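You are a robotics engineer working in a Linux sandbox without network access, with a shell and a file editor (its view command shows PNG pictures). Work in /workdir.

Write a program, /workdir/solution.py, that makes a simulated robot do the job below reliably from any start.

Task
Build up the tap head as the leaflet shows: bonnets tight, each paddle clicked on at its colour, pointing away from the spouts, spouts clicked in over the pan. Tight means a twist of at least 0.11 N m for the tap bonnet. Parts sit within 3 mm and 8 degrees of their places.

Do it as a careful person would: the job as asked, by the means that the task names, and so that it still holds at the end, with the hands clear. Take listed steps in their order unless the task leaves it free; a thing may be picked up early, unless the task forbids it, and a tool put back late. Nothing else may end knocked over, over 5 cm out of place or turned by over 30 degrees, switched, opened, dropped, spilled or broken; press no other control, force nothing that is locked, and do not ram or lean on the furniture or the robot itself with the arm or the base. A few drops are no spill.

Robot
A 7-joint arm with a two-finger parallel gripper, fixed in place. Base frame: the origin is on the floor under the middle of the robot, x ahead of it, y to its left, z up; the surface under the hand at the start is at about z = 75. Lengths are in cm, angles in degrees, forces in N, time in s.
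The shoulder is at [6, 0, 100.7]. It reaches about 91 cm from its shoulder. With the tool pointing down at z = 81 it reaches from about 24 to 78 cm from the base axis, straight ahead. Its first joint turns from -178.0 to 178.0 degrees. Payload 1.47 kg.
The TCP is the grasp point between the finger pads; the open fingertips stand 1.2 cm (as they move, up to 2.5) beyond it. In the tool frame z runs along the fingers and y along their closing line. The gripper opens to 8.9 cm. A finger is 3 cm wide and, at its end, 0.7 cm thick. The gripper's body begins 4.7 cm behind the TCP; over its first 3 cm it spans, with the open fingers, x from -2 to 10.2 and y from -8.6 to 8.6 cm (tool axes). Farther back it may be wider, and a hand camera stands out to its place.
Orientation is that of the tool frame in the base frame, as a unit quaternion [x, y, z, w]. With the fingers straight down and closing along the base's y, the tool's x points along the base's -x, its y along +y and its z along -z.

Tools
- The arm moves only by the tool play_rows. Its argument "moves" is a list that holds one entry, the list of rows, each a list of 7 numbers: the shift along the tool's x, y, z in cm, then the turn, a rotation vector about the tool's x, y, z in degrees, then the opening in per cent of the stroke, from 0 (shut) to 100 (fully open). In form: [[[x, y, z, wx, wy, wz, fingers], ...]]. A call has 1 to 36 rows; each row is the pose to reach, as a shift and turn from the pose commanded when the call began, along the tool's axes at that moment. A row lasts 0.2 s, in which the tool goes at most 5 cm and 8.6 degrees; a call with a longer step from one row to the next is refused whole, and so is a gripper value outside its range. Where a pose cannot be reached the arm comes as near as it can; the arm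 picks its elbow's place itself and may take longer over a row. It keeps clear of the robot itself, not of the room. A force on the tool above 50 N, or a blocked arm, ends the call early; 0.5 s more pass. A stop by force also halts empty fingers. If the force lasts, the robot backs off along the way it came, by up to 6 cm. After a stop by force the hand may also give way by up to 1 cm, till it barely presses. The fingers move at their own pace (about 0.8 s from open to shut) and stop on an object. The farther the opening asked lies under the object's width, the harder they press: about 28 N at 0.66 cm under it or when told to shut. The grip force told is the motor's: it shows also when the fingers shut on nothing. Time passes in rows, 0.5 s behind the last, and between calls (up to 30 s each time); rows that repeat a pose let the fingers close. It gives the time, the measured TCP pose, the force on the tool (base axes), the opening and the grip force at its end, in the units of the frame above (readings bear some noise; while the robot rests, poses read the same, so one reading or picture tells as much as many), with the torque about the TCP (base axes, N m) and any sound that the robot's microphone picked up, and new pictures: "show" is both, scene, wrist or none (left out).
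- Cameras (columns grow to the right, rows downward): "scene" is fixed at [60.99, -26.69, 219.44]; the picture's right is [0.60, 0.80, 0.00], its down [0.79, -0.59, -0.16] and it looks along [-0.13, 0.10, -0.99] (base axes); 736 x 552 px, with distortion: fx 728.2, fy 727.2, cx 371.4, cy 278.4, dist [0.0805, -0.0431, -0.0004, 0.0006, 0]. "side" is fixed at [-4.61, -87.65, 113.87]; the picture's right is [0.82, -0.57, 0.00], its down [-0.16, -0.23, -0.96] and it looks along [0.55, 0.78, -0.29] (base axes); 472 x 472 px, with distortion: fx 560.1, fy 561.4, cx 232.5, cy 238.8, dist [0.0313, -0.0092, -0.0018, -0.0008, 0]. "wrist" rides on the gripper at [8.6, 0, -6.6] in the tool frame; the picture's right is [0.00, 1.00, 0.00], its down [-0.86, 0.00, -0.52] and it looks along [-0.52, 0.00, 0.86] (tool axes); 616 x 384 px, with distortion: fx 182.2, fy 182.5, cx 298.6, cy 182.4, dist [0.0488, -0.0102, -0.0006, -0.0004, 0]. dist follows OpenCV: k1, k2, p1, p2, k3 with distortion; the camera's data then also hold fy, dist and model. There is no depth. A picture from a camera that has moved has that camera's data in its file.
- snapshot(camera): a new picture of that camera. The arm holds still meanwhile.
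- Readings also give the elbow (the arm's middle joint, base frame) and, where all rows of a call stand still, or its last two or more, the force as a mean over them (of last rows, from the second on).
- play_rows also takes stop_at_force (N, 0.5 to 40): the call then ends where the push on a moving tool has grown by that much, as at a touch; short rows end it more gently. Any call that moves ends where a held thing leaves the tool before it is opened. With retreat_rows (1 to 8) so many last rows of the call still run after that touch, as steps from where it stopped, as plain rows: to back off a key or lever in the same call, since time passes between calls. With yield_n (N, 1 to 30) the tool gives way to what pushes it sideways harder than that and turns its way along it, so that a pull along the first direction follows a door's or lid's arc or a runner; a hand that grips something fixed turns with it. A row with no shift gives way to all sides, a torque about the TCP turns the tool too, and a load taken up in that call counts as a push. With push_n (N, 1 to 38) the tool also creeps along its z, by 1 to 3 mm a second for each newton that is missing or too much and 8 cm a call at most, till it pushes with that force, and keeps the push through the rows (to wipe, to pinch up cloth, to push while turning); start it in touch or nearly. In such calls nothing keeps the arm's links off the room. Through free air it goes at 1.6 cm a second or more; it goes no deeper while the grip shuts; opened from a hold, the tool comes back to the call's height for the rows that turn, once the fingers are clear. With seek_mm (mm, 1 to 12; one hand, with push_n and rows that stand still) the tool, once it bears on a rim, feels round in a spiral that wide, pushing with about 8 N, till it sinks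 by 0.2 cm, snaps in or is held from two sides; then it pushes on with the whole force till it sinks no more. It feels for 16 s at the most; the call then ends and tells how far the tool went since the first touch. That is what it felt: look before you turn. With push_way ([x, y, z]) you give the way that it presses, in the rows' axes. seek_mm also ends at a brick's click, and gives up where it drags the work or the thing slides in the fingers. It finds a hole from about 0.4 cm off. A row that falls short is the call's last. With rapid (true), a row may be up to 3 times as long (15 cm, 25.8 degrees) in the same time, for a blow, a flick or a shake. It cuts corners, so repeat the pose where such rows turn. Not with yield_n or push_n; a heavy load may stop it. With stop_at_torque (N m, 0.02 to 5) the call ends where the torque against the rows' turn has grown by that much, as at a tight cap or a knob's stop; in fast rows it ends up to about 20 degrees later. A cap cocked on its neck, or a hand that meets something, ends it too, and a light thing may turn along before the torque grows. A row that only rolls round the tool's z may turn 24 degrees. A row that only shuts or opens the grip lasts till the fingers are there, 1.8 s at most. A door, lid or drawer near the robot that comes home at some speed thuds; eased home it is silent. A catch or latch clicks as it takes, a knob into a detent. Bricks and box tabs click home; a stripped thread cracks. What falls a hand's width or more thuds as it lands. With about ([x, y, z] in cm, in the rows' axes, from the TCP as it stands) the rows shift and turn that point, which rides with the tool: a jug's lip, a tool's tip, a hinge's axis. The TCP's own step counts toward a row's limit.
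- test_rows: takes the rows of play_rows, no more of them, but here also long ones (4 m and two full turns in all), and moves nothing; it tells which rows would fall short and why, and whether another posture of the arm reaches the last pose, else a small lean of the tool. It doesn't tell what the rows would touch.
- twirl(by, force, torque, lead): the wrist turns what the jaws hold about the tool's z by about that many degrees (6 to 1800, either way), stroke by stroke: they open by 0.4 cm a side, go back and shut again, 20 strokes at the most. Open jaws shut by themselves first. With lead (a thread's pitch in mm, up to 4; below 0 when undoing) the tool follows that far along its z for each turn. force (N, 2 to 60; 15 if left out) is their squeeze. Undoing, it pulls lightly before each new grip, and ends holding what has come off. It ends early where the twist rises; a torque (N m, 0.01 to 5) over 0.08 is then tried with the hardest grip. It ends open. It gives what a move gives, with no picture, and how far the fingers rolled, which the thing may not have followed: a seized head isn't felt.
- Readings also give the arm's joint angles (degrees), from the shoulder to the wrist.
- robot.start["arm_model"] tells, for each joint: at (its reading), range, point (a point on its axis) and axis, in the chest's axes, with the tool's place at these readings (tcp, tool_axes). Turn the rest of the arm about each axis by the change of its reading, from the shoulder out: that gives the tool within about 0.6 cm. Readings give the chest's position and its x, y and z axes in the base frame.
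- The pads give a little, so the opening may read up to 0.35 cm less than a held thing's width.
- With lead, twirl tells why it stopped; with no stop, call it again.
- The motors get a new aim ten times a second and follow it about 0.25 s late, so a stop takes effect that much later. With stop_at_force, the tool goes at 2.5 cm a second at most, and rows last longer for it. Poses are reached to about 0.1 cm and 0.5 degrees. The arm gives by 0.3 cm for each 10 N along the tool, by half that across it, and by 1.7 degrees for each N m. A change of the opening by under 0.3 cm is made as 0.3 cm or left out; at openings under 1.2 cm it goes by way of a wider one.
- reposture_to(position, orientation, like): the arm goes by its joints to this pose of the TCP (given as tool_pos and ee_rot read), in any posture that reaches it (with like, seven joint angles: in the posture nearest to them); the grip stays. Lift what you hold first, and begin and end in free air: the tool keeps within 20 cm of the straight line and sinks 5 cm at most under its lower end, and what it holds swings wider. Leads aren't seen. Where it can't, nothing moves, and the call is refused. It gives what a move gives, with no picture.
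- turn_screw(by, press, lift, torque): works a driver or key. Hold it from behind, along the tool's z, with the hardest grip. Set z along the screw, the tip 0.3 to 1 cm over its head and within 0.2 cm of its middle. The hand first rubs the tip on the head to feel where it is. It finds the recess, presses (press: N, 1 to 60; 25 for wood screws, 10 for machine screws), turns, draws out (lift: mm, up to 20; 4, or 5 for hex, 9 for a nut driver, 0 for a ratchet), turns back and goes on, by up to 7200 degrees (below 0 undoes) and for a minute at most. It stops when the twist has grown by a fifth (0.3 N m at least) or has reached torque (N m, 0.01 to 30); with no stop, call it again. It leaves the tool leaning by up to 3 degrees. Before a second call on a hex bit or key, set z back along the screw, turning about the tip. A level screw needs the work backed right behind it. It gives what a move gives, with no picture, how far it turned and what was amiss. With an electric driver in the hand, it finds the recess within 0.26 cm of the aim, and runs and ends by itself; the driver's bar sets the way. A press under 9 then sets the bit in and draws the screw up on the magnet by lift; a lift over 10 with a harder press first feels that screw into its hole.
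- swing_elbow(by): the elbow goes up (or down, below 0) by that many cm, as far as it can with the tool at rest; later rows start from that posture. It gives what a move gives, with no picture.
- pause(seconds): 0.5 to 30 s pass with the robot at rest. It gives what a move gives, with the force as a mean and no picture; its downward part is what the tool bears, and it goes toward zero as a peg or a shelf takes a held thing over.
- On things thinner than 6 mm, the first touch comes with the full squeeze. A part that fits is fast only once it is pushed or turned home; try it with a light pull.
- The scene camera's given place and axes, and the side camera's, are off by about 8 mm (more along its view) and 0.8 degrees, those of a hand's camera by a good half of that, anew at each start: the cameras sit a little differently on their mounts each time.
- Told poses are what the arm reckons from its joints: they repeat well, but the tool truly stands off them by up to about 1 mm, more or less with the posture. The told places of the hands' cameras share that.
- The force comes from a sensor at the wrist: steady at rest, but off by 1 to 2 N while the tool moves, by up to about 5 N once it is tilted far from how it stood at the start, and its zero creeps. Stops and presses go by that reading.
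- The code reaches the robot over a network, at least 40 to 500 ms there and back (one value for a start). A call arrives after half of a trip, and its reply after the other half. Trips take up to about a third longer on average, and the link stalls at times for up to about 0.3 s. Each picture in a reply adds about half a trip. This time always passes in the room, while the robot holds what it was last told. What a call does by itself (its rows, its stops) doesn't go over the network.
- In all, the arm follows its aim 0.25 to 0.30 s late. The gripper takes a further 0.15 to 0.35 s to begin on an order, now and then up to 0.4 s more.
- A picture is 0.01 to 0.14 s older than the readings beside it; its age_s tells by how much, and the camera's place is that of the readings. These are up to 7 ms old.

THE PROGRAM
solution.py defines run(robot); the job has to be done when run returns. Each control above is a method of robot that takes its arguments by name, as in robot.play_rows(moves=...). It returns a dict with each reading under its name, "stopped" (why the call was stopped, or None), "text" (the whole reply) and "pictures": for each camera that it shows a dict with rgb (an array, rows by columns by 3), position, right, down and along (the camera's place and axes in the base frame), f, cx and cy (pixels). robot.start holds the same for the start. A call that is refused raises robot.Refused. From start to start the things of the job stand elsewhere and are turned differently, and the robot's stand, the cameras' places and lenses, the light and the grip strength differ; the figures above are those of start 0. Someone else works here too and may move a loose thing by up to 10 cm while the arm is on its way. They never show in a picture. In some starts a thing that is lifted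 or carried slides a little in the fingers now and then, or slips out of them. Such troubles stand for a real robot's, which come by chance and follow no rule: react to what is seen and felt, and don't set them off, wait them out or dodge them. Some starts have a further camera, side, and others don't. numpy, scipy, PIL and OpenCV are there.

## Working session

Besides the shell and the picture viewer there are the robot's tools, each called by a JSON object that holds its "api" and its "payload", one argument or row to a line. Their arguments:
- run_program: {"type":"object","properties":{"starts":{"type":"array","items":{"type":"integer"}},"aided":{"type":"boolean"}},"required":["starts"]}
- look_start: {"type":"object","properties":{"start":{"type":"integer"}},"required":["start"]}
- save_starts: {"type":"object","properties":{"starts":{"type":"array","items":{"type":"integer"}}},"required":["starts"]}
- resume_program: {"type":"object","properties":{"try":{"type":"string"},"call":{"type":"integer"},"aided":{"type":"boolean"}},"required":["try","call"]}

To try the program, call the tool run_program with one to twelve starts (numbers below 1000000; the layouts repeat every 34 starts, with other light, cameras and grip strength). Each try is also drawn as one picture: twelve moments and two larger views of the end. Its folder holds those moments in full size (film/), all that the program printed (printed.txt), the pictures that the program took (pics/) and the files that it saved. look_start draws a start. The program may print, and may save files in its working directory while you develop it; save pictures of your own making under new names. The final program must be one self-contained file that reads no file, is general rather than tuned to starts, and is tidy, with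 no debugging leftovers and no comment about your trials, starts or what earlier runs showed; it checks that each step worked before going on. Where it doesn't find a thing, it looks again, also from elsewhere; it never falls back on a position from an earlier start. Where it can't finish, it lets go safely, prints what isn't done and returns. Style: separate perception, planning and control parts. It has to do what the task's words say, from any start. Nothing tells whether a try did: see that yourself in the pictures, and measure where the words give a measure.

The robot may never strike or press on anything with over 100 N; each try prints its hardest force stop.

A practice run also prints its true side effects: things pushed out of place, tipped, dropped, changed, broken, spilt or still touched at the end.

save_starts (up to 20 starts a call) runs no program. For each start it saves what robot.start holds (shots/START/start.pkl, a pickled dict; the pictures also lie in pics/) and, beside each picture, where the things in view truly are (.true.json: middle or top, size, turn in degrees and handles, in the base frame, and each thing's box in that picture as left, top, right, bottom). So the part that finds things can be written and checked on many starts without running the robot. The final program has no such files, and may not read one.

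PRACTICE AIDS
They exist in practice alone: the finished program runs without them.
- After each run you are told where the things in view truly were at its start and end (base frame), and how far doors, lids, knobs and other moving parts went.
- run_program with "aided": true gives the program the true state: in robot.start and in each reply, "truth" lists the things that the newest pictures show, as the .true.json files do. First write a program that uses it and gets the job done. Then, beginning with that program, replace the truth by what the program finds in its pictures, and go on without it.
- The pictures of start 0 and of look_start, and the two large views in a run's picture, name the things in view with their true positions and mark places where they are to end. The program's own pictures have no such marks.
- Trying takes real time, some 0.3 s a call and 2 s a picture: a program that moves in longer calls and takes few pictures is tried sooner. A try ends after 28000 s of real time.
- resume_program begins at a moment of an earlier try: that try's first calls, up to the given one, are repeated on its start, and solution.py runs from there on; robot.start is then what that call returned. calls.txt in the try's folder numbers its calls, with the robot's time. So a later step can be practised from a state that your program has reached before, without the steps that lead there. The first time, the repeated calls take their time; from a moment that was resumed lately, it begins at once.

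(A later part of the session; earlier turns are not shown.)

```bash
cd /workdir; cat src/80_job.py
```

```text
# =============================================================================
# Control: looking round
# =============================================================================

class Scout:
    """Moves the hand camera about to find the tap head and all that lies round it."""
    SHIFTS = ((0, 0), (-4, 8), (3, -8), (-7, -4), (6, 4))       # each survey looks from other places than the last

    def __init__(self, arm):
        self.arm, self.kin, self.rig = arm, arm.kinematics, arm.rig
        self.head = None
        self.close_views = []
        self.shifts = cycle(self.SHIFTS)

    def viewpoint(self, camera_place, pitch):
        """A reachable tool pose that has the hand camera at a place, or as near it as can be."""
        outward = unit((camera_place - self.kin.shoulder) * [1, 1, 0])
        for shift in (0, -3, 3, -6, 6, -10, 10, -15, 15, -20, 20, -26, -34):
            for lean in (pitch, pitch - 12, pitch + 12, pitch - 24):
                R = tool_axes(heading(outward) + 180, lean)
                pose = Pose(camera_place + shift * outward - R @ self.rig.mount.p, R)
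                if self.kin.polar(pose)[0] > 32 and self.kin.reaches(pose):
                    return pose
        raise Trouble("no pose to look from")

    def locate_head(self):
        self.head = find_head(self.arm.look(), self.kin.shoulder)
        facing = heading((self.head.pose if self.head else self.arm.pose).p - self.kin.shoulder)
        self.arm.reposture(self.kin.aloft(42.0, facing))
        for azimuth in (facing, 0, 40, -40, 80, -80, 20, -20, 60, -60):
            if self.head and self.calibrate():
                return self.head
            place = self.kin.shoulder + about_z(azimuth)[:, 0] * 50
            self.arm.fly(self.viewpoint(np.r_[place[:2], BENCH_Z + 36], 25), BENCH_Z + 26)
            self.head = find_head(self.arm.look(), self.kin.shoulder)
        raise Trouble("the tap head was not found")

    def calibrate(self):
        """Looks at the head from all round, which fixes its place and the camera's mount."""
        views = []
        for yaw, pitch, distance in ((180, 20, 24), (60, 0, 21), (100, 25, 19), (140, -15, 22), (180, 0, 19),
                                     (220, -15, 22), (260, 25, 19), (300, 0, 21)):
            R = tool_axes(self.head.pose.yaw + yaw, pitch)
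            camera = self.head.pose.at([-4.0, -1.4, DECK_Z]) - distance * (R @ self.rig.mount.R[:, 2])
            pose = Pose(camera - R @ self.rig.mount.p, R)
            if not self.kin.reaches(pose):
                continue
            self.arm.fly(pose, BENCH_Z + (14 if views else 26))
            views.append(self.arm.look())
            if len(views) == 1:
                self.head = find_head(views[0], self.kin.shoulder)
                if not self.head:
                    return False
        if len(views) < 5 or calibrate(views, self.head, self.rig) > 0.6:
            return False
        learn_colours(views, self.head, self.rig)
        self.close_views = views
        return True

    def survey(self):
        """Pictures of the whole station; the first time, those of the calibration come with them."""
        views, self.close_views = self.close_views, []
        side = 1 if self.head.pose.local(self.arm.aim.p)[1] > 0 else -1
        dx, dy = next(self.shifts)
        self.arm.grip = FULL_OPENING
        for x, pitch, ys in ((min(3 + dx, 4), 25, (42, 21, 0, -21, -42)), (-16 + dx, 10, (-42, -21, 0, 21, 42))):
            for y in ys:
                self.arm.untangle()
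                camera = self.head.pose.at([x, side * np.clip(y + dy, -45, 45), 27])
                self.arm.fly(self.viewpoint(camera, pitch), BENCH_Z + 17)
                views.append(self.arm.look())
        return views


# =============================================================================
# Control: taking, inserting and setting down
# =============================================================================

class Handler:
    """Takes parts from the bench and brings them to where they go."""
    LEAST_SUPPORT = {PAN: 0.3, GRILLE: 0.25, PLUNGER: 0.28, SPRING: 0.16, BONNET: 0.3, PADDLE: 0.48, SPOUT: 0.26}

    def __init__(self, arm, stock):
        self.arm, self.kin, self.stock = arm, arm.kinematics, stock
        self.part = self.grasp = None
        self.astray = False                      # whether the held part may sit badly in the fingers
        self.vain_looks = []                     # where the camera was when a part did not show
        self.retaken = []                        # the album's views that have been taken again

    def planner(self, without=None):
        return Planner(self.kin, self.stock, without)

    def holding(self):
        return self.part is not None and self.arm.gripping

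    def travel(self, goal, opening=None):
        """Goes to a pose. Jaws that are to be narrower there close before, those to be wider open after."""
        load = [skin(replace(self.part, pose=self.grasp.tool.inverse()).solids, 1.5)] if self.part else []
        if opening is not None and opening < self.arm.grip:
            self.arm.set_grip(opening)
        self.arm.untangle()
        self.arm.follow(self.planner().route(self.arm.aim, goal, self.arm.wrist, self.arm.opening, load))
        if opening is not None and opening > self.arm.grip:
            self.arm.set_grip(opening)

    def look_down(self, points, height, axes=None):
        """A picture from some height right over some points."""
        axes = tool_axes(heading(points.mean(0) - self.kin.shoulder) + 180, 15) if axes is None else axes
        self.travel(self.planner().lookout(points, height, axes, self.arm.rig.mount, self.vain_looks), FULL_OPENING)
        view = self.arm.look()
        self.stock.remember([view])
        return view

    def look_at(self, thing, axes=None):
        """A close picture of a thing from above; a long one lies across it."""
        if thing.kind in (PAN, GRILLE):
            away = abs(wrap(thing.pose.yaw - heading(thing.pose.p - self.kin.shoulder))) < 90
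            axes = tool_axes(thing.pose.yaw + 180 * away, 15)
        corners = np.vstack(thing.solids)
        points = box(*zip(corners.min(0)[:2], corners.max(0)[:2]), (thing.top,)) if thing.kind.round else corners
        return self.look_down(points, thing.top + 12 - points[:, 2].mean(), axes)

    def search_springs(self, area, half_x, half_y):
        """The springs on a patch round a pose, by a close look."""
        view = self.look_down(area.at(face(half_x, half_y, 1.5)), 13 if half_x > 2 else 12)
        springs = self.stock.check_springs(view, area, half_x, half_y)
        if not springs and half_x < 2:
            self.vain_looks.append(view.told.p)
        return springs

    def trace(self, part):
        """Looks for a dropped part by taking earlier pictures of the place again."""
        views, changes = [], []
        for old, things in self.stock.pictures_of(part, self.retaken, self.planner().roomy):
            self.retaken.append(old)
            with suppress(Trouble):
                self.travel(old.tool, FULL_OPENING)
                views.append(self.arm.look())
                changes.append(change_map(old, views[-1], BENCH_Z + 2, self.stock.changes_since(things)))
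        found = find_dropped(part, views, changes, self.stock.things) if len(views) > 1 else None
        DEV_dump(self, part, views, changes, found)  # DEV
        part.searches += 1
        if found and found.support > 0.92 * self.LEAST_SUPPORT[part.kind]:
            self.stock.missing.remove(part)
            self.stock.loose.append(replace(found, searches=0))

    def confirm(self, thing, views, shift):
        before = thing.pose  # DEV
        support = self.stock.refit(thing, views, shift)
        print("  seen", thing.name, round(support, 2), (thing.pose.p - before.p).round(2)[:2], thing.pose.p.round(2))  # DEV
        if support < self.LEAST_SUPPORT[thing.kind]:
            self.stock.doubt(thing)
            self.vain_looks.append(views[-1].told.p)
            raise Trouble(f"the {thing.name} is not where it was")

    def inspect(self, thing):
        """Makes sure of a loose part and its pose by a close look. Gives the picture."""
        grasp = next(self.planner(thing).grasps(thing), None)
        view = self.look_at(thing, grasp and grasp.on(thing.pose).R)
        self.confirm(thing, [view], 0.8)
        return view

    def take(self, thing, grasp, first_view):
        self.travel(hover_over(thing, grasp.on(thing.pose)), grasp.opening)
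        self.confirm(thing, [first_view, self.arm.look()], 0.3)
        racked = thing.kind is SPOUT and thing.upright
        bare_load = self.arm.load() if racked else None
        pose = grasp.on(thing.pose)
        try:
            self.close_in(thing, pose)
            self.grip(thing, grasp.hold)
        except Trouble:
            self.stock.doubt(thing)
            self.stock.botched.append((grasp.hold, pose))
            raise
        if thing.kind is GRILLE and grasp.hold.width < 1 and abs(self.arm.opening - grasp.hold.width) > 0.1:
            thing.pose, thing.witnesses = thing.pose @ GRILLE.overturn, thing.witnesses or [first_view]
            raise Trouble("the grille lies the other way up")          # its legs are thinner than its tab
        self.stock.loose.remove(thing)
        self.part, self.grasp = replace(thing, taken_after=len(self.stock.album), witnesses=[]), grasp
        self.astray = racked and bool(thing.witnesses)
        if racked:
            self.draw_from_rack(pose @ grasp.tool.inverse(), bare_load)
        elif self.arm.feel(self.arm.aim.raised(2.0), 0.5, 9.0):
            if not self.holding():
                raise Trouble(f"the {thing.name} slipped from the fingers")
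            self.stock.loose.append(thing)
            self.stock.botched.append((grasp.hold, pose))
            self.let_go()
            raise Trouble(f"the {thing.name} does not come up")
        self.arm.move(self.arm.aim.raised(3.5))

    def close_in(self, thing, pose):
        """Lowers the open jaws round a part; where they meet something, a little to either side."""
        for aside in (0.0, 0.25, -0.25):
            goal = pose @ Pose.flat(0, aside, 0)
            if aside:
                self.arm.move(self.arm.aim.raised(0.8))
                self.arm.move(goal.at_height(self.arm.aim.p[2]))
            if not self.arm.feel(goal, 0.3, 4.0) or self.short_of(goal) < (0.55 if thing.witnesses else 0.25):
                return
            print("  met", round(self.short_of(goal), 2))  # DEV
        raise Trouble(f"the fingers met something beside the {thing.name}")

    def grip(self, thing, hold):
        self.arm.set_grip(hold.width - hold.squeeze)
        if self.arm.gripping and self.arm.reading["grip_force"] < 12:
            self.arm.set_grip(self.arm.grip - 0.6)
        print("  took", thing.name, thing.rest, HOLDS[thing.kind][thing.rest].index(hold), self.arm.opening, self.arm.reading["grip_force"], self.kin.polar(self.arm.aim).round())  # DEV
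        low, high = (-0.15, 0.2) if hold is HOLDS[PADDLE][0][0] else (-0.65, 0.35)    # a hub is wider than it is high
        if not self.arm.gripping or not low < self.arm.opening - hold.width < high \
                or thing.kind is PAN and support_of(thing, self.arm.look()) < 0.2:
            raise Trouble(f"the {thing.name} was not gripped well")

    def draw_from_rack(self, spout, bare_load):
        """Stands the gripped spout straight in its hole, so that it does not bind, and draws it out."""
        straight = Pose.flat(*(spout.at(0.65 * UP) - 0.65 * UP), spout.yaw) @ self.grasp.tool
        self.arm.move(straight)
        self.arm.spiral_in(straight, 0.1)
        self.arm.move(straight.raised(2.4), 0.3)
        load = self.arm.load() - bare_load
        print("  load", round(load, 2))  # DEV
        if load > 0.95:
            self.arm.feel(straight)
            self.stock.loose.append(self.part)
            self.let_go()
            raise Trouble("the rack came up with the spout")

    def carry(self, pose, height):
        """Brings the held part to some height over a pose. Gives the tool's pose for when it is there."""
        seat = pose @ self.grasp.tool
        self.travel(seat.raised(height))
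        self.arm.look()
        if not self.holding():
            raise Trouble(f"the {self.part.name} slipped from the fingers")
        return seat

    def short_of(self, seat):
        return self.arm.pose.p[2] - seat.p[2]

    def insert(self, seat, snug, loose, beyond=0.8):
        """Lowers the held part to its seat, and feels round for the way in where it meets a rim.

        It is in when it gets within `snug` of the seat. As it may have slid along the pads, it is also in when it
        gets within `loose` and no deeper, and the way in is also sought a little to either side. The hole for a spout
        is so shallow that in this case, or if the spout is not sure to sit well in the fingers, the hole's walls have
        to be felt; it is also in when it has sunk between them by the hole's depth.
        """
        above, along_pads = seat.at_height(self.arm.aim.p[2]), unit(np.cross(seat.R[:, 1], UP))
        spout = self.part.kind is SPOUT
        snug = -np.inf if spout and self.astray else snug
        for aside in (0.0, 0.55, -0.55, 1.1, -1.1):
            self.arm.move(self.arm.aim.at_height(above.p[2]), 1.0)
            self.arm.move(above.shifted(aside * along_pads))
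            for _ in range(3):
                self.arm.feel(self.arm.aim.at_height(seat.p[2] - beyond))
                before = self.short_of(seat)
                print("  down", round(before, 2))  # DEV
                if before > snug and self.holding():
                    self.arm.press(5, seek_mm=4)
                    print("  seek", (self.arm.pose.p - seat.p).round(2), str(self.arm.reading["stopped"])[:70])  # DEV
                if not self.holding():
                    raise Trouble(f"the {self.part.name} slipped from the fingers")
                stuck = before - self.short_of(seat) < 0.15
                walls = "held from two sides" in str(self.arm.reading["stopped"])
                if self.short_of(seat) < (loose if stuck and (walls or not spout) else snug) \
                        or spout and walls and 0.9 < before - self.short_of(seat) < 1.5 and self.short_of(seat) < 1.5:
                    return
                if stuck:
                    break
            self.astray = True
        raise Trouble(f"the {self.part.name} does not go in")

    def nip(self, pose, opening, closed, height=4.0):
        """Comes down round something that stays where it is, and closes the jaws on it."""
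        self.travel(pose.raised(height), opening)
        self.arm.look()
        self.arm.move(pose.raised(height))
        self.arm.feel(pose, 0.3, 4.0)
        self.arm.set_grip(closed)

    def let_go(self, gap=0.8):
        """Opens the jaws a little and rises till the hand is clear; fingers that might hook the part draw back first."""
< truncated lines 284-396 >
...any(thing.witnesses for thing in things):
            things = self.comb_for_springs(sorted(things, key=self.stock.promise, reverse=True))
        if not things:
            raise Trouble(f"no {part.name} is in sight")
        return max(things, key=self.stock.promise)

    def comb_for_springs(self, guesses):
        """Close looks till one shows a spring: at the guesses in the station, all over it, then at those outside."""
        spots = [(guess.spot(guess.bottom), 1.0, 1.0) for guess in guesses]
        inside, outside = ([spot for spot in spots if (self.stock.beyond_tape(spot[0]) > 0) == out] for out in (False, True))
        rows = [(self.head.spot(x, y * (-1) ** row, 0), 4.5, 5.0)
                for row, x in enumerate((-12, -21, -3, 6)) for y in range(-40, 41, 10)]
        for patch in inside + rows + outside:
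            with suppress(Trouble):
                springs = self.hands.search_springs(*patch)
                if springs := [spring for spring in springs if self.stock.doubts(spring) <= (self.failures + 1) // 2]:
                    return springs
        return []

    def fetch(self, part, place, height):
        """Holds a part at some height over a place; one that lies awkwardly is first set down elsewhere."""
        thing = self.choose(part)
        for _ in range(6):
            view = self.hands.inspect(thing)
            plan = self.hands.planner(thing).to_place(thing, place)
            if plan:
                self.hands.take(thing, plan[0], view)
                return self.hands.carry(plan[1], height)
            may_topple = not thing.upright and part.kind in (PLUNGER, BONNET, PADDLE)
            thing = self.hands.move_aside(thing, view)
            if may_topple:
                self.look_round()
                thing = self.choose(part)
        raise Trouble(f"no grasp fits the {part.name}")

    def clear_pocket(self):
        """Sets the springs that lie where the pan goes out on the bench."""
        for y in (9.0, 4.5, 0.0, -4.5, -9.0):
            area = self.head.spot(POCKET_X, y, POCKET_Z)
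            for _ in range(4):
                springs = [spring for spring in self.hands.search_springs(area, 3.6, 4.8)
                           if (np.abs(self.head.pose.local(spring.middle)[:2] - [POCKET_X, 0]) < [4.3, 13.4]).all()]
                if not springs:
                    break
                spring = max(springs, key=self.stock.promise)
                self.hands.move_aside(spring, self.hands.inspect(spring))

    # ---- fitting ----

    def in_place(self, part):
        """Whether a close look shows a part at its place. A grille that is not well in the pan is noted as loose."""
        seen = fitted_part(part, self.hands.look_at(part))
        if seen and part.kind is GRILLE and seen.support < 0.7:
            if all(thing.upright for thing in self.stock.loose if thing.kind is GRILLE):
                self.stock.loose = [thing for thing in self.stock.loose if thing.kind is not GRILLE] + [seen]
            return False
        return seen is not None

    def fit(self, part, bring_home):
        """Has a part brought home, unless it has got there in a failed try, and checks that it is."""
        self.stock.missing = [thing for thing in self.stock.missing if thing.kind is part.kind]
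        if self.failures and self.in_place(part):
            self.stock.loose = [thing for thing in self.stock.loose if np.linalg.norm(thing.middle - part.middle) > 1.2]
            self.stock.forget_near(part, 5.0)
            self.stock.fixed.append(part)
            return
        bring_home(part)
        part.taken_after = self.hands.part.taken_after
        self.stock.fixed.append(part)
        try:
            self.hands.let_go(0.35 if part.kind is PAN else 0.9)
            if not self.in_place(part):
                raise Trouble(f"the {part.name} does not show at its place")
        except Trouble:
            self.stock.fixed.remove(part)
            self.stock.missing.append(replace(part))
            raise

    def clear_round(self, part, reach):
        """Sets aside what lies loose at a part's place."""
        for thing in [thing for thing in self.stock.loose
                      if thing.kind in HOLDS and np.linalg.norm(thing.middle - part.middle) < reach]:
            self.hands.move_aside(thing, self.hands.inspect(thing))

    def seat_pan(self, part):
        if self.failures > 1:
            self.clear_round(part, 6.0)
            self.clear_pocket()
        off_the_block = -0.08 * part.pose.R[:, 0]
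        seat = self.fetch(part, part.pose.shifted(off_the_block), 4.5)
        self.hands.insert(seat, 0.15, 0.9)
        self.arm.spiral_in(seat.shifted(-off_the_block).at_height(self.arm.aim.p[2] + 0.05), 0.0)

    def seat_grille(self, part):
        """The last circling also brings the pan to the middle of its play."""
        seat = self.fetch(part, part.pose, 3.5)
        self.hands.insert(seat, 0.15, 0.9)
        self.arm.spiral_in(seat.at_height(self.arm.aim.p[2] + 0.05), 0.25)

    def centre_grille(self, grille):
        """Slides the grille by its tab to the middle of its play, if it lies off that."""
        tab = pinch(180, 0, 0, 1.9, 0.6)
        for allowed in (0.19, 0.22, 0.25, 0.28):
            seen = fitted_part(grille, self.hands.look_at(grille))
            if not seen:
                raise Trouble("the grille does not show in the pan")
            if np.linalg.norm(seen.pose.p - grille.pose.p) < allowed:
                return
            self.hands.nip(Pose(seen.pose.p, grille.pose.R) @ tab, 2.2, 0.0)
            self.arm.spiral_in(grille.pose @ tab, 0.0)
            self.hands.let_go()
        raise Trouble("the grille does not stay in the middle of the pan")

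    def seat_plunger(self, part):
        self.hands.insert(self.fetch(part, part.pose, 4.0), 0.3, 1.0)

    def right_stem(self, plunger):
        """Sees that a plunger stands straight in its valve; jaws that close on its stem from two sides right it."""
        outward = heading(plunger.pose.p - self.arm.kinematics.shoulder)
        for yaw in (180, 270, 225, 135):
            if stem_stands(plunger, self.hands.look_at(plunger)):
                return
            self.hands.nip(Pose.flat(*plunger.pose.p, outward) @ pinch(yaw, 0, 0, 3.2, 0.6), 4.4, 0.3)
            self.hands.let_go()
        raise Trouble("the plunger does not stand straight")

    def seat_spring(self, part):
        """It is let go with its foot in the valve's neck, and sinks the rest of the way."""
        self.clear_round(part, 3.0)
        self.right_stem(plunger_under(part))
        self.hands.insert(self.fetch(part, part.pose.raised(0.65), 4.0), 0.2, 0.9, beyond=0.2)

    def seat_bonnet(self, part):
        self.hands.insert(self.fetch(part, part.pose, 3.8), 0.3, 0.75)

    def seat_paddle(self, part):
        self.hands.insert(self.fetch(part, part.pose, 2.6), 0.3, 0.85)

    def seat_spout(self, part):
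        seat = self.fetch(part, part.pose, 2.6)
        self.arm.sounds.clear()
        self.hands.insert(seat, 0.5, 0.95, beyond=0.6)
        self.click(part, (19, 26))

    def click(self, part, forces):
        """Presses down, harder if need be, till a part is heard to snap home."""
        for force in forces:
            self.arm.press(force, rows=12, yield_n=2)
            print("  pressed", self.arm.sounds, self.arm.pose.local(part.pose.p).round(2), self.arm.reading["ft_force"])  # DEV
            self.arm.ease_off()
            print("  eased", self.arm.pose.local(part.pose.p).round(2), self.arm.reading["ft_force"])  # DEV
            if any("snap" in sound or "click" in sound for sound in self.arm.sounds):
                return self.clicked.append(part)
        raise Trouble(f"the {part.name} did not click home")

    def feel_top(self, top, opening):
        """Sets the fingertips down on a spot. Gives how much higher they met something."""
        pose = top @ pinch(180, 0, 0, 0.0, opening)
        self.hands.travel(pose.raised(3.2), max(opening, 1.4))
        if not opening:
            self.arm.set_grip(0.0)
        self.arm.feel(pose.raised(-0.6))
        print("  top", round(self.hands.short_of(pose), 2))  # DEV
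        return self.hands.short_of(pose)

    def grip_bonnet(self, grip):
        self.hands.nip(grip, 4.4, 2.4)
        if not self.arm.gripping or self.hands.short_of(grip) > 0.5:
            raise Trouble("the bonnet could not be gripped")

    def tighten(self, bonnet):
        """Starts the bonnet on its thread under a push, screws it down till it is tight, and feels that it is down."""
        home = bonnet.pose.raised(THREAD_END_Z - THREAD_START_Z)
        grip = Pose.flat(*bonnet.pose.p) @ pinch(heading(home.p - self.arm.kinematics.shoulder) + 270, 0, 0, 0.4, 3.14)
        self.grip_bonnet(grip)
        if self.failures:                        # it may have dropped past the start of its thread
            self.arm.feel(grip.raised(2.0), 0.3, 4.0)
            self.arm.feel(grip)
            self.hands.let_go(1.2)
            self.grip_bonnet(grip)
        self.arm.press(5)
        turned = self.arm.roll(200, 12, push_n=5, stop_at_torque=0.12)
        print("  rolled", round(turned), self.arm.reading["stopped"], (self.arm.pose.p - grip.p).round(2))  # DEV
        for _ in range(4):
            turned += self.arm.twirl(1400 - turned, THREAD_LEAD_MM, torque=0.2)
            print("  twirled", round(turned), self.arm.reading["stopped"], (self.arm.pose.p - grip.p).round(2))  # DEV
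            if self.arm.reading["stopped"] or turned > 1300:
                break
        if "twist" not in str(self.arm.reading["stopped"]):
            raise Trouble("the bonnet did not get tight")
        tight = self.arm.aim
        self.hands.rise()
        if self.feel_top(home.raised(1.8), 1.4) > 0.3:
            self.hands.rise()
            self.hands.travel(tight.raised(4.0), 4.4)
            self.arm.feel(tight, 0.4, 4.0)
            self.arm.twirl(-turned - 60, -THREAD_LEAD_MM, torque=0.4)
            raise Trouble("the bonnet had bound on its thread")
        self.hands.rise()
        bonnet.pose = home

    def point_paddle(self, paddle):
        """Sees that a paddle, still loose on its stem, points straight back; closing jaws bring its lever round."""
        for _ in range(3):
            seen = fitted_part(paddle, self.hands.look_at(paddle))
            if not seen:
                raise Trouble(f"the {paddle.name} does not show on its stem")
            if abs(wrap(seen.pose.yaw - paddle.pose.yaw)) < 3.5:
                return
            lever = paddle.pose @ Pose.flat(3.2, 0, 0) @ pinch(180, 0, 0, 0.0, 1.6)
            self.hands.nip(lever, 5.6, 1.7)
            self.hands.let_go()
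        raise Trouble(f"the {paddle.name} does not point away from the spouts")

    def click_spout(self, spout):
        """For a spout that slid from the fingers in its socket; any other was clicked in as it was brought."""
        if spout in self.clicked:
            return
        grasp = all_grasps(SPOUT, 0)[0]
        self.hands.nip(grasp.on(spout.pose), grasp.opening, 0.0, 8.0)
        self.arm.sounds.clear()
        self.click(spout, (19, 26))
        self.hands.let_go()

    def click_paddle(self, paddle):
        if paddle in self.clicked:
            return
        self.point_paddle(paddle)
        if abs(self.feel_top(paddle.pose.raised(1.9), 0.0)) > 0.5:
            raise Trouble(f"the {paddle.name} is not down on its stem")
        self.arm.sounds.clear()
        self.click(paddle, (32, 37))
        self.hands.rise()

    # ---- the steps, and what to do when one fails ----

    def steps(self):
        """The leaflet's steps in their order, as (what, how)."""
        def fitting(part, bring_home, where=""):
            return f"fitting the {part.name}{where}", partial(self.fit, part, bring_home)

        spot = self.head.spot
        valves = [(y, colour, f" of the {colour} valve") for y, colour in zip(VALVE_YS, self.head.colours)]
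        pan, grille = Thing(PAN, spot(POCKET_X, 0, POCKET_Z)), Thing(GRILLE, spot(POCKET_X, 0, GRILLE_Z))
        steps = [("clearing the pocket", self.clear_pocket), fitting(pan, self.seat_pan),
                 fitting(grille, self.seat_grille), ("centring the grille", partial(self.centre_grille, grille))]
        steps += [fitting(Thing(PLUNGER, spot(0, y, PLUNGER_Z)), self.seat_plunger, where) for y, _, where in valves]
        steps += [fitting(Thing(SPRING, spot(0, y, SPRING_Z)), self.seat_spring, where) for y, _, where in valves]
        for y, _, where in valves:
            bonnet = Thing(BONNET, spot(0, y, THREAD_START_Z))
            steps += [fitting(bonnet, self.seat_bonnet, where), (f"tightening the bonnet{where}", partial(self.tighten, bonnet))]
        for y, colour, _ in valves:
            paddle = Thing(PADDLE, spot(0, y, PADDLE_Z), colour)
            steps += [fitting(paddle, self.seat_paddle), (f"clicking the {paddle.name} on", partial(self.click_paddle, paddle))]
        for y, _, where in valves:
            spout = Thing(SPOUT, spot(SOCKET_X, y, SPOUT_Z))
            steps += [fitting(spout, self.seat_spout, where), (f"clicking the spout{where} in", partial(self.click_spout, spout))]
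        return steps

    def persist(self, what, step):
        """Does a step; after each failure it frees the hand, looks round and tries again. True if it worked."""
        print(what)  # DEV
        for self.failures in range(self.TRIES):
            try:
                if self.failures:
                    self.hands.free_the_hand()
                    for part in list(self.stock.missing):
                        self.hands.trace(part)
                    self.look_round()
                step()
                return True
            except Exception as trouble:
                print(f"While {what}: {trouble}")
                isinstance(trouble, Trouble) or print(__import__("traceback").format_exc())  # DEV
        return False

    def stand_clear(self):
        """Ends with an empty hand high over the bench."""
        for _ in range(3):
            with suppress(Trouble):
                if self.hands.part or self.arm.aim.p[2] < BENCH_Z + 14:
                    self.hands.free_the_hand()
                return self.hands.travel(self.arm.kinematics.drawn_in(self.arm.aim.at_height(BENCH_Z + 27)), FULL_OPENING)
        with suppress(Trouble):
            if self.hands.holding():
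                self.arm.feel(self.arm.aim.at_height(BENCH_Z + 2.5), 0.4)
            self.hands.let_go()

    def do_all(self):
        if not self.begin():
            return print("Not done: all steps, as the tap head and its parts were not found.")
        left = self.steps()
        while left and self.persist(*left[0]):
            left.pop(0)
        self.stand_clear()
        print("Not done: " + "; ".join(what for what, _ in left) + "." if left else "The tap head is built up.")


def run(robot):
    Job(robot).do_all()
```

```bash
cd /workdir; sed -n 280,400p src/80_job.py
```

```text
        self.arm.set_grip(closed)

    def let_go(self, gap=0.8):
        """Opens the jaws a little and rises till the hand is clear; fingers that might hook the part draw back first."""
        hooked = self.part and hooks(self.part, self.grasp)
        self.arm.set_grip(self.arm.opening + gap)
        self.part = self.grasp = None
        if hooked:
            self.arm.move(self.arm.aim @ UNHOOK, 1.0)
        self.rise()

    def rise(self):
        planner, path = self.planner(), []
        for height in range(1, 17):
            pose = self.arm.aim.raised(height)
            if height > 5 or self.arm.stretched:
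                pose = self.kin.drawn_in(pose)
            path += line(path[-1] if path else self.arm.aim, pose)
            if height > 2 and planner.roomy(path[-1]) and planner.reaches(path[-1], roll=np.inf):
                break
        with suppress(Trouble if self.arm.tangled else ()):
            self.arm.follow(path, 2.1)

    def set_down(self, pose):
        """Puts the held part on the bench, or a spout in the rack. Gives it as it should then lie."""
        seat = self.carry(pose, 3.0)
        thing = replace(self.part, pose=pose, support=1.0)
        if thing.kind is SPOUT and thing.upright:
            self.insert(seat, 0.4, 0.95)
            thing.pose = pose @ SPOUT_LEAN
        else:
            self.arm.feel(seat.raised(-0.8), 0.15, 2.5)
            thing = thing.settled(BENCH_Z)
        self.stock.loose.append(thing)
        self.let_go()
        if thing.kind in (SPOUT, GRILLE) and not thing.upright:
            thing.witnesses = [self.look_at(thing)]
            near = [Pose.flat(*(thing.middle + [x, y, 0]), yaw) @ thing.pose.shifted(-thing.middle)
                    for x, y, yaw in product((-1.2, 0, 1.2), (-1.2, 0, 1.2), (-15, 0, 15))]
            thing.pose = settle(thing.kind, near, thing.witnesses, 0.7, 9.0).pose
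        return thing

    def slide_out(self, thing):
        """Presses lightly on a part that the jaws find no room round, and slides it into the open if there is a way."""
        plan = self.planner(thing).to_open_ground(thing)
        if plan:
            tool, shift = plan
            self.travel(tool.raised(4.0), 0.0)
            if self.arm.feel(tool.raised(-0.6)) and self.short_of(tool) < 0.6:
                self.arm.play([self.arm.aim.raised(-0.15)] * 2)
                print("  sliding", shift.round(1), self.kin.polar(tool).round(), self.short_of(tool).round(2), self.arm.reading["ft_force"])  # DEV
                self.arm.feel(self.arm.aim.shifted(shift), 0.3, 9.0)
                thing.pose = thing.pose.shifted((self.arm.pose.p - tool.p) * [1, 1, 0])
                print("  slid", (self.arm.pose.p - tool.p).round(1), self.arm.reading["ft_force"])  # DEV
            self.rise()

    def move_aside(self, thing, view):
        plan = self.planner(thing).to_free_spot(thing)
        if not plan:
            if self.stock.doubts(thing):
                self.slide_out(thing)
            self.stock.doubt(thing)
            self.stock.botched.clear()
            raise Trouble(f"the {thing.name} cannot be got at")
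        self.take(thing, plan[0], view)
        return self.set_down(plan[1])

    def free_the_hand(self):
        """Sets down what the hand holds, if anything, and leaves it open and clear of all things."""
        if self.holding():
            self.rise()
            self.set_down(self.planner().free_goal(self.part, self.grasp) or self.part.pose)
            return
        if self.part:
            self.stock.missing.append(replace(self.part, pose=self.arm.pose @ self.grasp.tool.inverse()))
        self.let_go()


# =============================================================================
# Control: the job
# =============================================================================

class Job:
    TRIES = 14                                   # for each step

    def __init__(self, robot):
        self.arm = Arm(robot)
        self.scout = Scout(self.arm)
        self.head = self.stock = self.hands = None
        self.clicked = []
        self.failures = 0                        # of the step in hand

    # ---- finding and fetching ----

    def begin(self):
        """Finds the tap head and all that lies round it. True if it has."""
        for _ in range(3):
            try:
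                self.head = self.scout.locate_head()
                self.stock = Stock(self.head, [Thing(TAP_HEAD, self.head.pose)])
                self.hands = Handler(self.arm, self.stock)
                self.look_round()
                return True
            except Exception as trouble:
                print(f"While looking round: {trouble}")
                with suppress(Trouble):
                    self.arm.move(self.arm.kinematics.drawn_in(self.arm.aim.at_height(BENCH_Z + 32)))
        return False

    def look_round(self):
        self.stock.update(self.scout.survey())

    def choose(self, part):
        """The likeliest of the loose things that may serve as a part."""
        things = [thing for thing in self.stock.loose if thing.kind is part.kind and thing.colour == part.colour
                  and self.stock.beyond_tape(thing.pose) < 4 + 2 * self.failures]
        if part.kind is SPRING and (self.failures or not things) and not any(thing.witnesses for thing in things):
            things = self.comb_for_springs(sorted(things, key=self.stock.promise, reverse=True))
        if not things:
            raise Trouble(f"no {part.name} is in sight")
        return max(things, key=self.stock.promise)
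```

```bash
cd /workdir; cat src/70_arm.py; cat src/05_kinds.py | sed -n 1,154p
```

```text
# =============================================================================
# Control: the arm
# =============================================================================

class Arm:
    """Turns poses in the base frame into calls of the robot, and keeps track of what it was told."""

    def __init__(self, robot):
        self.robot = robot
        self.reading = robot.start
        self.kinematics = Kinematics(robot.start)
        self.aim = told_tool(robot.start)
        self.grip = FULL_OPENING
        self.mounts = [self.aim.inverse() @ told_camera(robot.start["pictures"]["wrist"])]
        self.rig = Rig(self.mounts[0])
        self.sounds = []

    @property
    def pose(self):
        return told_tool(self.reading)

    @property
    def opening(self):
        return self.reading["opening"]

    @property
    def wrist(self):
        return self.reading["joint angles"][6]

    @property
    def stretched(self):
        return self.reading["joint angles"][3] < 30

    @property
    def tangled(self):
        """Whether the posture has wandered far from the one with the elbow on top."""
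        first, second, third = self.reading["joint angles"][:3]
        return abs(third) > 70 or second < -70 or abs(wrap(first - self.kinematics.polar(self.pose)[1])) > 80

    @property
    def gripping(self):
        """Whether something keeps the jaws from closing as far as they were told."""
        return self.opening > self.grip + 0.15

    def call(self, control, **arguments):
        """Any control that gives readings. True if it ran to its end."""
        try:
            self.reading = getattr(self.robot, control)(**arguments)
        except self.robot.Refused as refusal:
            raise Trouble(f"{control} was refused: {refusal}") from None
        self.aim = self.pose
        self.sounds += [text for text in self.reading["text"].splitlines() if text.startswith("heard")]
        return not self.reading["stopped"]

    def look(self):
        """A picture. Its told place is steadier than the readings, so the aim is taken from it."""
        view = View(self.robot.snapshot(camera="wrist")["pictures"]["wrist"], self.opening, self.rig)
        self.mounts.append(self.pose.inverse() @ view.told)
        self.rig.mount = Pose(np.median([mount.p for mount in self.mounts], 0),
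                              Rotation.from_matrix([mount.R for mount in self.mounts]).mean().as_matrix())
        self.aim = view.tool
        return view

    def row(self, pose):
        relative = self.aim.inverse() @ pose
        return np.r_[relative.p, turn_vector(relative.R), np.clip(100 * self.grip / FULL_OPENING, 0, 100)]

    def play(self, poses, **options):
        """One call of play_rows. True if it ran to its end."""
        whole = self.call("play_rows", moves=[[self.row(pose).tolist() for pose in poses]], **options)
        if whole and not {"push_n", "yield_n"} & set(options):
            self.aim = poses[-1]
        return whole

    def follow(self, poses, speed=4.6):
        """Runs through a path in free air in few calls; a pose given twice is a corner to be met."""
        path = list(poses)
        while path:
            if len(path) > 6:
                self.raise_elbow()
            rows, last = [], np.zeros(6)
            while path and len(rows) < 35 and np.linalg.norm(last[3:]) < 150:
                pose = path.pop(0)
                while path and path[0] is not pose and (not rows or rows[-1] is not pose):
                    step = self.row(path[0])[:6] - last
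                    if np.linalg.norm(step[:3]) > speed or np.linalg.norm(step[3:]) > 8.0:
                        break
                    pose = path.pop(0)
                rows.append(pose)
                last = self.row(pose)[:6]
            if not self.play(rows + rows[-1:] * (not path)):
                raise Trouble("the arm was stopped: " + str(self.reading["stopped"]))
            off = self.aim.inverse() @ self.pose
            if np.linalg.norm(off.p) > 0.3 or np.linalg.norm(turn_vector(off.R)) > 0.8:
                self.aim = self.pose
                if np.linalg.norm(off.p) > 1.5 or np.linalg.norm(turn_vector(off.R)) > 5:
                    self.free_elbow()
                    raise Trouble("the arm fell short of a pose")

    def move(self, goal, speed=4.6):
        self.follow(line(self.aim, goal, min(speed, 2.0) / 1.01), speed)

    def fly(self, goal, height):
        """Up to a height that clears everything, round to the goal and down to it."""
        start, above = (self.kinematics.drawn_in(pose.at_height(max(height, pose.p[2]))) for pose in (self.aim, goal))
        self.follow(cornered(line(self.aim, start), self.kinematics.sweep([start, above], self.wrist), line(above, goal)))

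    def feel(self, goal, step=0.15, force=3.0):
        """Creeps to a pose. True if it met something on the way."""
        poses = line(self.aim, goal, step)
        return not all(self.play(poses[k:k + 36], stop_at_force=force) for k in range(0, len(poses), 36))

    def spiral_in(self, goal, radius):
        """Closes in on a pose in level circles, unless something resists."""
        turns = [goal.shifted(about_z(45 * k)[:, 0] * radius * min(1.0, 2 - k / 8)) for k in range(16 if radius else 0)]
        if not self.play(turns + [goal] * 2, stop_at_force=7):
            self.feel(goal)

    def load(self):
        """How hard the tool is pulled down while it rests."""
        aim = self.aim
        self.call("pause", seconds=1.0)
        self.aim = aim
        return -self.reading.get("mean force", self.reading["ft_force"])[2]

        self.grip = float(np.clip(opening, 0.0, FULL_OPENING))
        self.play([self.aim] * 3)

    def press(self, force, rows=4, **options):
        """Pushes straight down with a force."""
        self.play([self.aim] * rows, push_n=force, push_way=(self.aim.R.T @ -UP).tolist(), **options)

    def ease_off(self):
        """Takes a push back while giving way sideways, so that the arm has no spring left in it."""
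        self.press(1, rows=10, yield_n=2)

    def roll(self, angle, step, **options):
        """Turns the tool round its own axis. Gives how far it got."""
        before, count = self.wrist, int(np.ceil(abs(angle) / step))
        rows = [[0, 0, 0, 0, 0, angle * k / count, self.row(self.aim)[6]] for k in range(1, count + 1)]
        start = self.pose
        self.call("play_rows", moves=[rows], **options)
        turned = heading((start.inverse() @ self.pose).R[:, 0])
        return turned + 360 * round((self.wrist - before - turned) / 360)

    def twirl(self, angle, lead, torque):
        """Screws what lies between the jaws, and leaves them open. Gives how far the fingers rolled."""
        self.call("twirl", by=angle, force=20, torque=torque, lead=lead)
        self.grip = self.opening
        return self.reading.get("fingers rolled", angle)

    def raise_elbow(self):
        """Brings the elbow back on top once it has wandered, so that no joint nears its end."""
        if abs(self.reading["joint angles"][2]) > 40:
            aim = self.aim
            self.call("swing_elbow", by=25)
            self.aim = aim

    def free_elbow(self):
        """Takes the hand up and outward, and so the elbow forward, if the robot's own body was in the way."""
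        if "robot's body" in self.reading["text"]:
            outward = unit((self.aim.p - self.kinematics.shoulder) * [1, 1, 0])
            goal = self.aim.shifted(14 * outward).at_height(max(self.aim.p[2], BENCH_Z + 19))
            self.feel(self.kinematics.drawn_in(goal), 0.6, 5.0)

    def reposture(self, goal):
        """Goes by the joints to a pose high in the air, in the posture that the plans count on."""
        angles = self.kinematics.solve(goal)
        self.call("reposture_to", position=goal.p.tolist(), orientation=Rotation.from_matrix(goal.R).as_quat().tolist(),
                  like=angles.tolist())

    def untangle(self):
        """Brings a tangled arm back into its usual posture.

        It goes to where the upper arm can stand upright, since there the shoulder unwinds with the tool nearly still,
        and from there by its joints to a pose nearby for which the upper arm has to lean.
        """
        for radius in (41.0, 55.0, 38.0, 41.0):
            if not self.tangled:
                return
            azimuth = self.kinematics.polar(self.pose)[1]
            with suppress(Trouble):
                self.fly(self.kinematics.aloft(48.0, azimuth), BENCH_Z + 27)
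            with suppress(Trouble):
                self.call("swing_elbow", by=25)
                if self.pose.p[2] > BENCH_Z + 24:
                    self.reposture(self.kinematics.aloft(radius, azimuth))




def tube(path, radius):
    """Convex pieces of a round tube along a path in the x-z plane."""
    path = np.asarray(path, float)
    along = np.gradient(path, axis=0)
    hoops = [ring(radius, 0, 12) @ turn([0, np.degrees(np.arctan2(dx, dz)), 0]).T + point
             for point, (dx, _, dz) in zip(path, along)]
    return [np.vstack(pair) for pair in zip(hoops, hoops[1:])]


@dataclass(frozen=True, eq=False)
class Kind:
    """A sort of thing. Its frame stands under its axis and lies as the head's does once it is fitted."""
    name: str
    solids: list                                 # its bulk, in convex pieces
    looks: list                                  # groups of convex pieces whose outlines show as edges
    round: bool = False                          # the same from all sides
    falls: tuple = ()                            # how it lies once it has fallen over: turns about x, then y
    ends: tuple = ((), ())                       # more groups, that show only from over its top and from under its foot

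    @cached_property
    def height(self):
        return np.vstack(self.solids)[:, 2].max()

    @cached_property
    def overturn(self):
        """Its pose, in its own frame, with top and foot exchanged."""
        return Pose(self.height * UP, turn([0, 180, 0]))

    def looks_from(self, eye):
        """The groups whose outlines show from a point in its frame."""
        over, under = self.ends
        return [*self.looks, *(over if eye[2] > self.height else under if eye[2] < 0 else ())]

    @cached_property
    def size(self):
        """Half of its longest extent."""
        return np.ptp(np.vstack(self.solids), axis=0).max() / 2

    @cached_property
    def rests(self):
        """Its pose on a level surface for each way that it can lie; the first is upright."""
        turns = [turn([0, dip, 0]) @ turn([roll, 0, 0]) for roll, dip in ((0, 0),) + self.falls]
        return [Pose(-(np.vstack(self.solids) @ R[2]).min() * UP, R) for R in turns]

    def laid(self, rest, spot):
        """Its pose when it lies in one of its rests, with its middle over a spot."""
        return spot @ self.rests[rest].shifted(Thing(self, self.rests[rest]).middle * [-1, -1, 0])


@dataclass(eq=False)
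class Thing:
    kind: Kind
    pose: Pose
    colour: str = ""
    support: float = 0.0                         # how well pictures bear its pose out, 0 to 1
    taken_after: int = 0                         # how many pictures the album held when it was last picked up
    searches: int = 0                            # how often it has been sought in vain since
    witnesses: list = field(default_factory=list)    # the views that show it, if it lies where a look round would miss it

    @property
    def solids(self):
        return [self.pose.at(solid) for solid in self.kind.solids]

    @property
    def middle(self):
        corners = np.vstack(self.solids)
        return (corners.min(0) + corners.max(0)) / 2

    @property
    def bottom(self):
        return np.vstack(self.solids)[:, 2].min()

    @property
    def top(self):
        return np.vstack(self.solids)[:, 2].max()

    @property
    def name(self):
        return f"{self.colour} {self.kind.name}".strip()

    @property
    def on_end(self):
        """Whether it stands on its foot or on its top."""
        return abs(self.pose.R[2, 2]) > 0.9

    @property
    def unrolled(self):
        """Its pose; a round one that lies is turned about its axis as it is in its kind's rests."""
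        lies_round = self.kind.round and not self.on_end
        return self.pose @ Pose.flat(0, 0, 0, heading(self.pose.R[2]) - 90) if lies_round else self.pose

    @property
    def rest(self):
        """Which of its kind's rests it is nearest to."""
        return int(np.argmax([rest.R[2] @ self.unrolled.R[2] for rest in self.kind.rests]))

    @property
    def upright(self):
        return self.rest == 0

    def spot(self, floor):
        """The place under its middle on a level floor, turned as it is."""
        return Pose.flat(*self.middle[:2], floor, (self.unrolled @ self.kind.rests[self.rest].inverse()).yaw)

    def settled(self, floor):
        """The thing as it comes to lie when it is let go just over a level floor."""
        return replace(self, pose=self.kind.laid(self.rest, self.spot(floor)))


def face(half_x, half_y, z):
    return box((-half_x, half_x), (-half_y, half_y), (z,))


def slab(half_x, half_y, low, high):
    return box((-half_x, half_x), (-half_y, half_y), (low, high))


def arch_point(angle, radius=3.0):
    """A point of a spout's arch, at an angle from its leg."""
    return radius * np.cos(np.radians(angle)) - 3.0, 0.0, 4.4 + radius * np.sin(np.radians(angle))


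ARCH = np.array([arch_point(angle) for angle in np.linspace(0, 180, 9)])
SPOUT_SOLIDS = [cylinder(0.45, 0, 1.3), cylinder(0.8, 1.3, 2.5)] + tube([(0, 0, 2.5), (0, 0, 4.1), *ARCH, (-6, 0, 3.95)], 0.5)
PLUNGER_SOLIDS = [cylinder(0.8, 0, 1.0), cylinder(0.3, 1.0, 4.6)]
PADDLE_SOLIDS = [cylinder(1.08, 0, 1.85),
                 np.vstack([box((0.5,), (-0.8, 0.8), (0.08, 1.72)), box((4.72,), (-0.8, 0.8), (0.08, 0.82))])]

PAN = Kind("pan", [slab(2.8, 12.0, 0, 2.0)], [[face(2.77, 11.97, 2.0)]])
GRILLE = Kind("grille", [np.vstack([face(1.83, 10.05, 0), slab(2.35, 11.55, 1.5, 1.7)]), slab(1.6, 0.3, 1.7, 3.2)],
              [[face(2.35, 11.52, 1.65)]], falls=((0, 71), (0, -71), (0, 180)))
PLUNGER = Kind("plunger", PLUNGER_SOLIDS, [PLUNGER_SOLIDS], round=True, falls=((98, 0),))
SPRING = Kind("spring", [cylinder(0.7, 0, 1.5)], [[cylinder(0.7, 0, 1.5)], [ring(0.52, 1.5)]],
              round=True, falls=((90, 0),))
BONNET = Kind("bonnet", [cylinder(1.57, 0, 1.8)], [[cylinder(1.57, 0, 1.8)]], round=True, falls=((90, 0), (180, 0)),
              ends=(([ring(1.57, 1.8)], [ring(0.38, 1.8)]), ([ring(1.57, 0)], [ring(1.25, 0)])))
PADDLE = Kind("paddle", PADDLE_SOLIDS, [PADDLE_SOLIDS], falls=((90, 3.4), (-90, 3.4), (180, 16)))
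SPOUT = Kind("spout", SPOUT_SOLIDS, [SPOUT_SOLIDS[1:]], falls=((92.6, -1.2), (-92.6, -1.2)))
RACK = Kind("spout rack", [slab(2.0, 9.0, 0, 1.8)], [[face(2.0, 9.0, 1.8)]])
PEG_PLATE = Kind("peg plate", [slab(2.0, 8.0, 0, 1.0)], [[face(2.0, 8.0, 1.0)]])
RACK_HOLES, RACK_FLOOR = (-6.0, 0.0, 6.0), 0.5
SPOUT_LEAN = Pose(np.zeros(3), turn([0, -3, 0]))    # a spout leans toward its outlet in the rack's loose hole
BLOCK = box((-5.95, 2.7), (-13.4, 13.4), (0, DECK_Z))
LUGS = box((-6.05, -3.75), (-15.7, 15.7), (0, 0.3))
LUG_SCREWS = [cylinder(0.45, 0, 0.55) + [-4.9, y, 0] for y in (-14.6, 14.6)]
POCKET = [box((-13.6, -5.95), (-13.4, 13.4), (0, POCKET_Z))] + [box(x, y, (0, 1.25)) for x, y in (
    ((-13.6, -13.1), (-13.4, 13.4)), ((-7.2, -5.95), (-13.4, 13.4)),
    ((-13.6, -5.95), (-13.4, -12.1)), ((-13.6, -5.95), (12.1, 13.4)))]
VALVES = [cylinder(radius, DECK_Z, top) + [0, y, 0] for y in VALVE_YS for radius, top in ((1.5, 5.5), (1.18, NECK_Z))]
TAP_HEAD = Kind("tap head", [BLOCK, LUGS] + LUG_SCREWS + POCKET + VALVES, [])
```

```bash
cd /workdir; ls runs | tail -12; for d in $(ls -d runs/04[4-9]_start247); do echo $d; cat $d/printed.txt 2>/dev/null | head -30; done
```

```text
042_start242
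043_start244
043_start245
043_start246
043_start247
043_start248
043_start249
043_start250
043_start251
045_start247
046_start247
047_start247
runs/045_start247
real 39 cpu 1 | [23] in

runs/046_start247
real 315 cpu 97 | [431] resumed run ends

runs/047_start247
real 83 cpu 20 | [113] resumed run ends

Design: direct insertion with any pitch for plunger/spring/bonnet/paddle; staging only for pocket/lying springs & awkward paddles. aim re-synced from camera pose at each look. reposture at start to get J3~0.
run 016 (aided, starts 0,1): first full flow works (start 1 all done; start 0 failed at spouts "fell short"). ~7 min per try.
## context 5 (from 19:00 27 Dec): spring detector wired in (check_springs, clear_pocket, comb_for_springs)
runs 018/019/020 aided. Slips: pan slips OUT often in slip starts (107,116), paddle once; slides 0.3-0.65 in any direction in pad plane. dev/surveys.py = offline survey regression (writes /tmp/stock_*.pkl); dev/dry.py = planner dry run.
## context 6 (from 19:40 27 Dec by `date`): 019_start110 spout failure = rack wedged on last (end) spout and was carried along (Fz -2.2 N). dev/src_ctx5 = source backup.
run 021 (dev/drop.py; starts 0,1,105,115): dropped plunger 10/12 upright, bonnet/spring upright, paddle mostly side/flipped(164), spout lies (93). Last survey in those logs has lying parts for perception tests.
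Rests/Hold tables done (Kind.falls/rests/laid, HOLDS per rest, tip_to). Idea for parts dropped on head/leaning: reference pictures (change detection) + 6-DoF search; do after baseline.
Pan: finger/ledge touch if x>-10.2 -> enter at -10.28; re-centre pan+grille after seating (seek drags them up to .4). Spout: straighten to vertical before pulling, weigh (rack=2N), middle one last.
## context 7 (from 20:45 27 Dec): run 023 (12 starts run in parallel, 15 min; 2 were killed hard early, probably memory -> keep <=8 starts per call). Spout can end 5-6 deg off (turns in grip) -> comb it.
dev/resume.py: `python dev/build.py dev/resume.py [dev/exp.py]` + dev/resume.txt ("run step-name-substring") to resume a try with reconstructed Job state.
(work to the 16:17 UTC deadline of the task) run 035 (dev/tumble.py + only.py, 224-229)
## context 13 (from 02:55 28 Dec): dev/src_ctx12 = backup before. fixing spin bug + untangle
run 037 (FINAL build, unaided 230-237): 5/8. fails: 231 (paddle slipped, cannot be got at), 232 (spring not where it was x9), 234 (spouts). build.py final strips DEV lines; dev/lint.py
found in 037/038: (a) closed jaws not checked by planner -> clamped block corner (63 N); (b) lying spring stripe score .59 from 15 cm, false guesses ate all tries; (c) spout slid .8 down: was in, not accepted; spout that fell from rack was lost (need count); (d) paddle between leaflet and rack unreachable
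reruns of a start differ (slips are chance). rl.bare_views(run, like) reads runs without recorder.
ctx13: elbow/body escape (free_elbow), survey radius>32, best-of wide/narrow refit, route start check. run 041 inject 238-243 (5/6, 242 stuck at body -> fixed)
```

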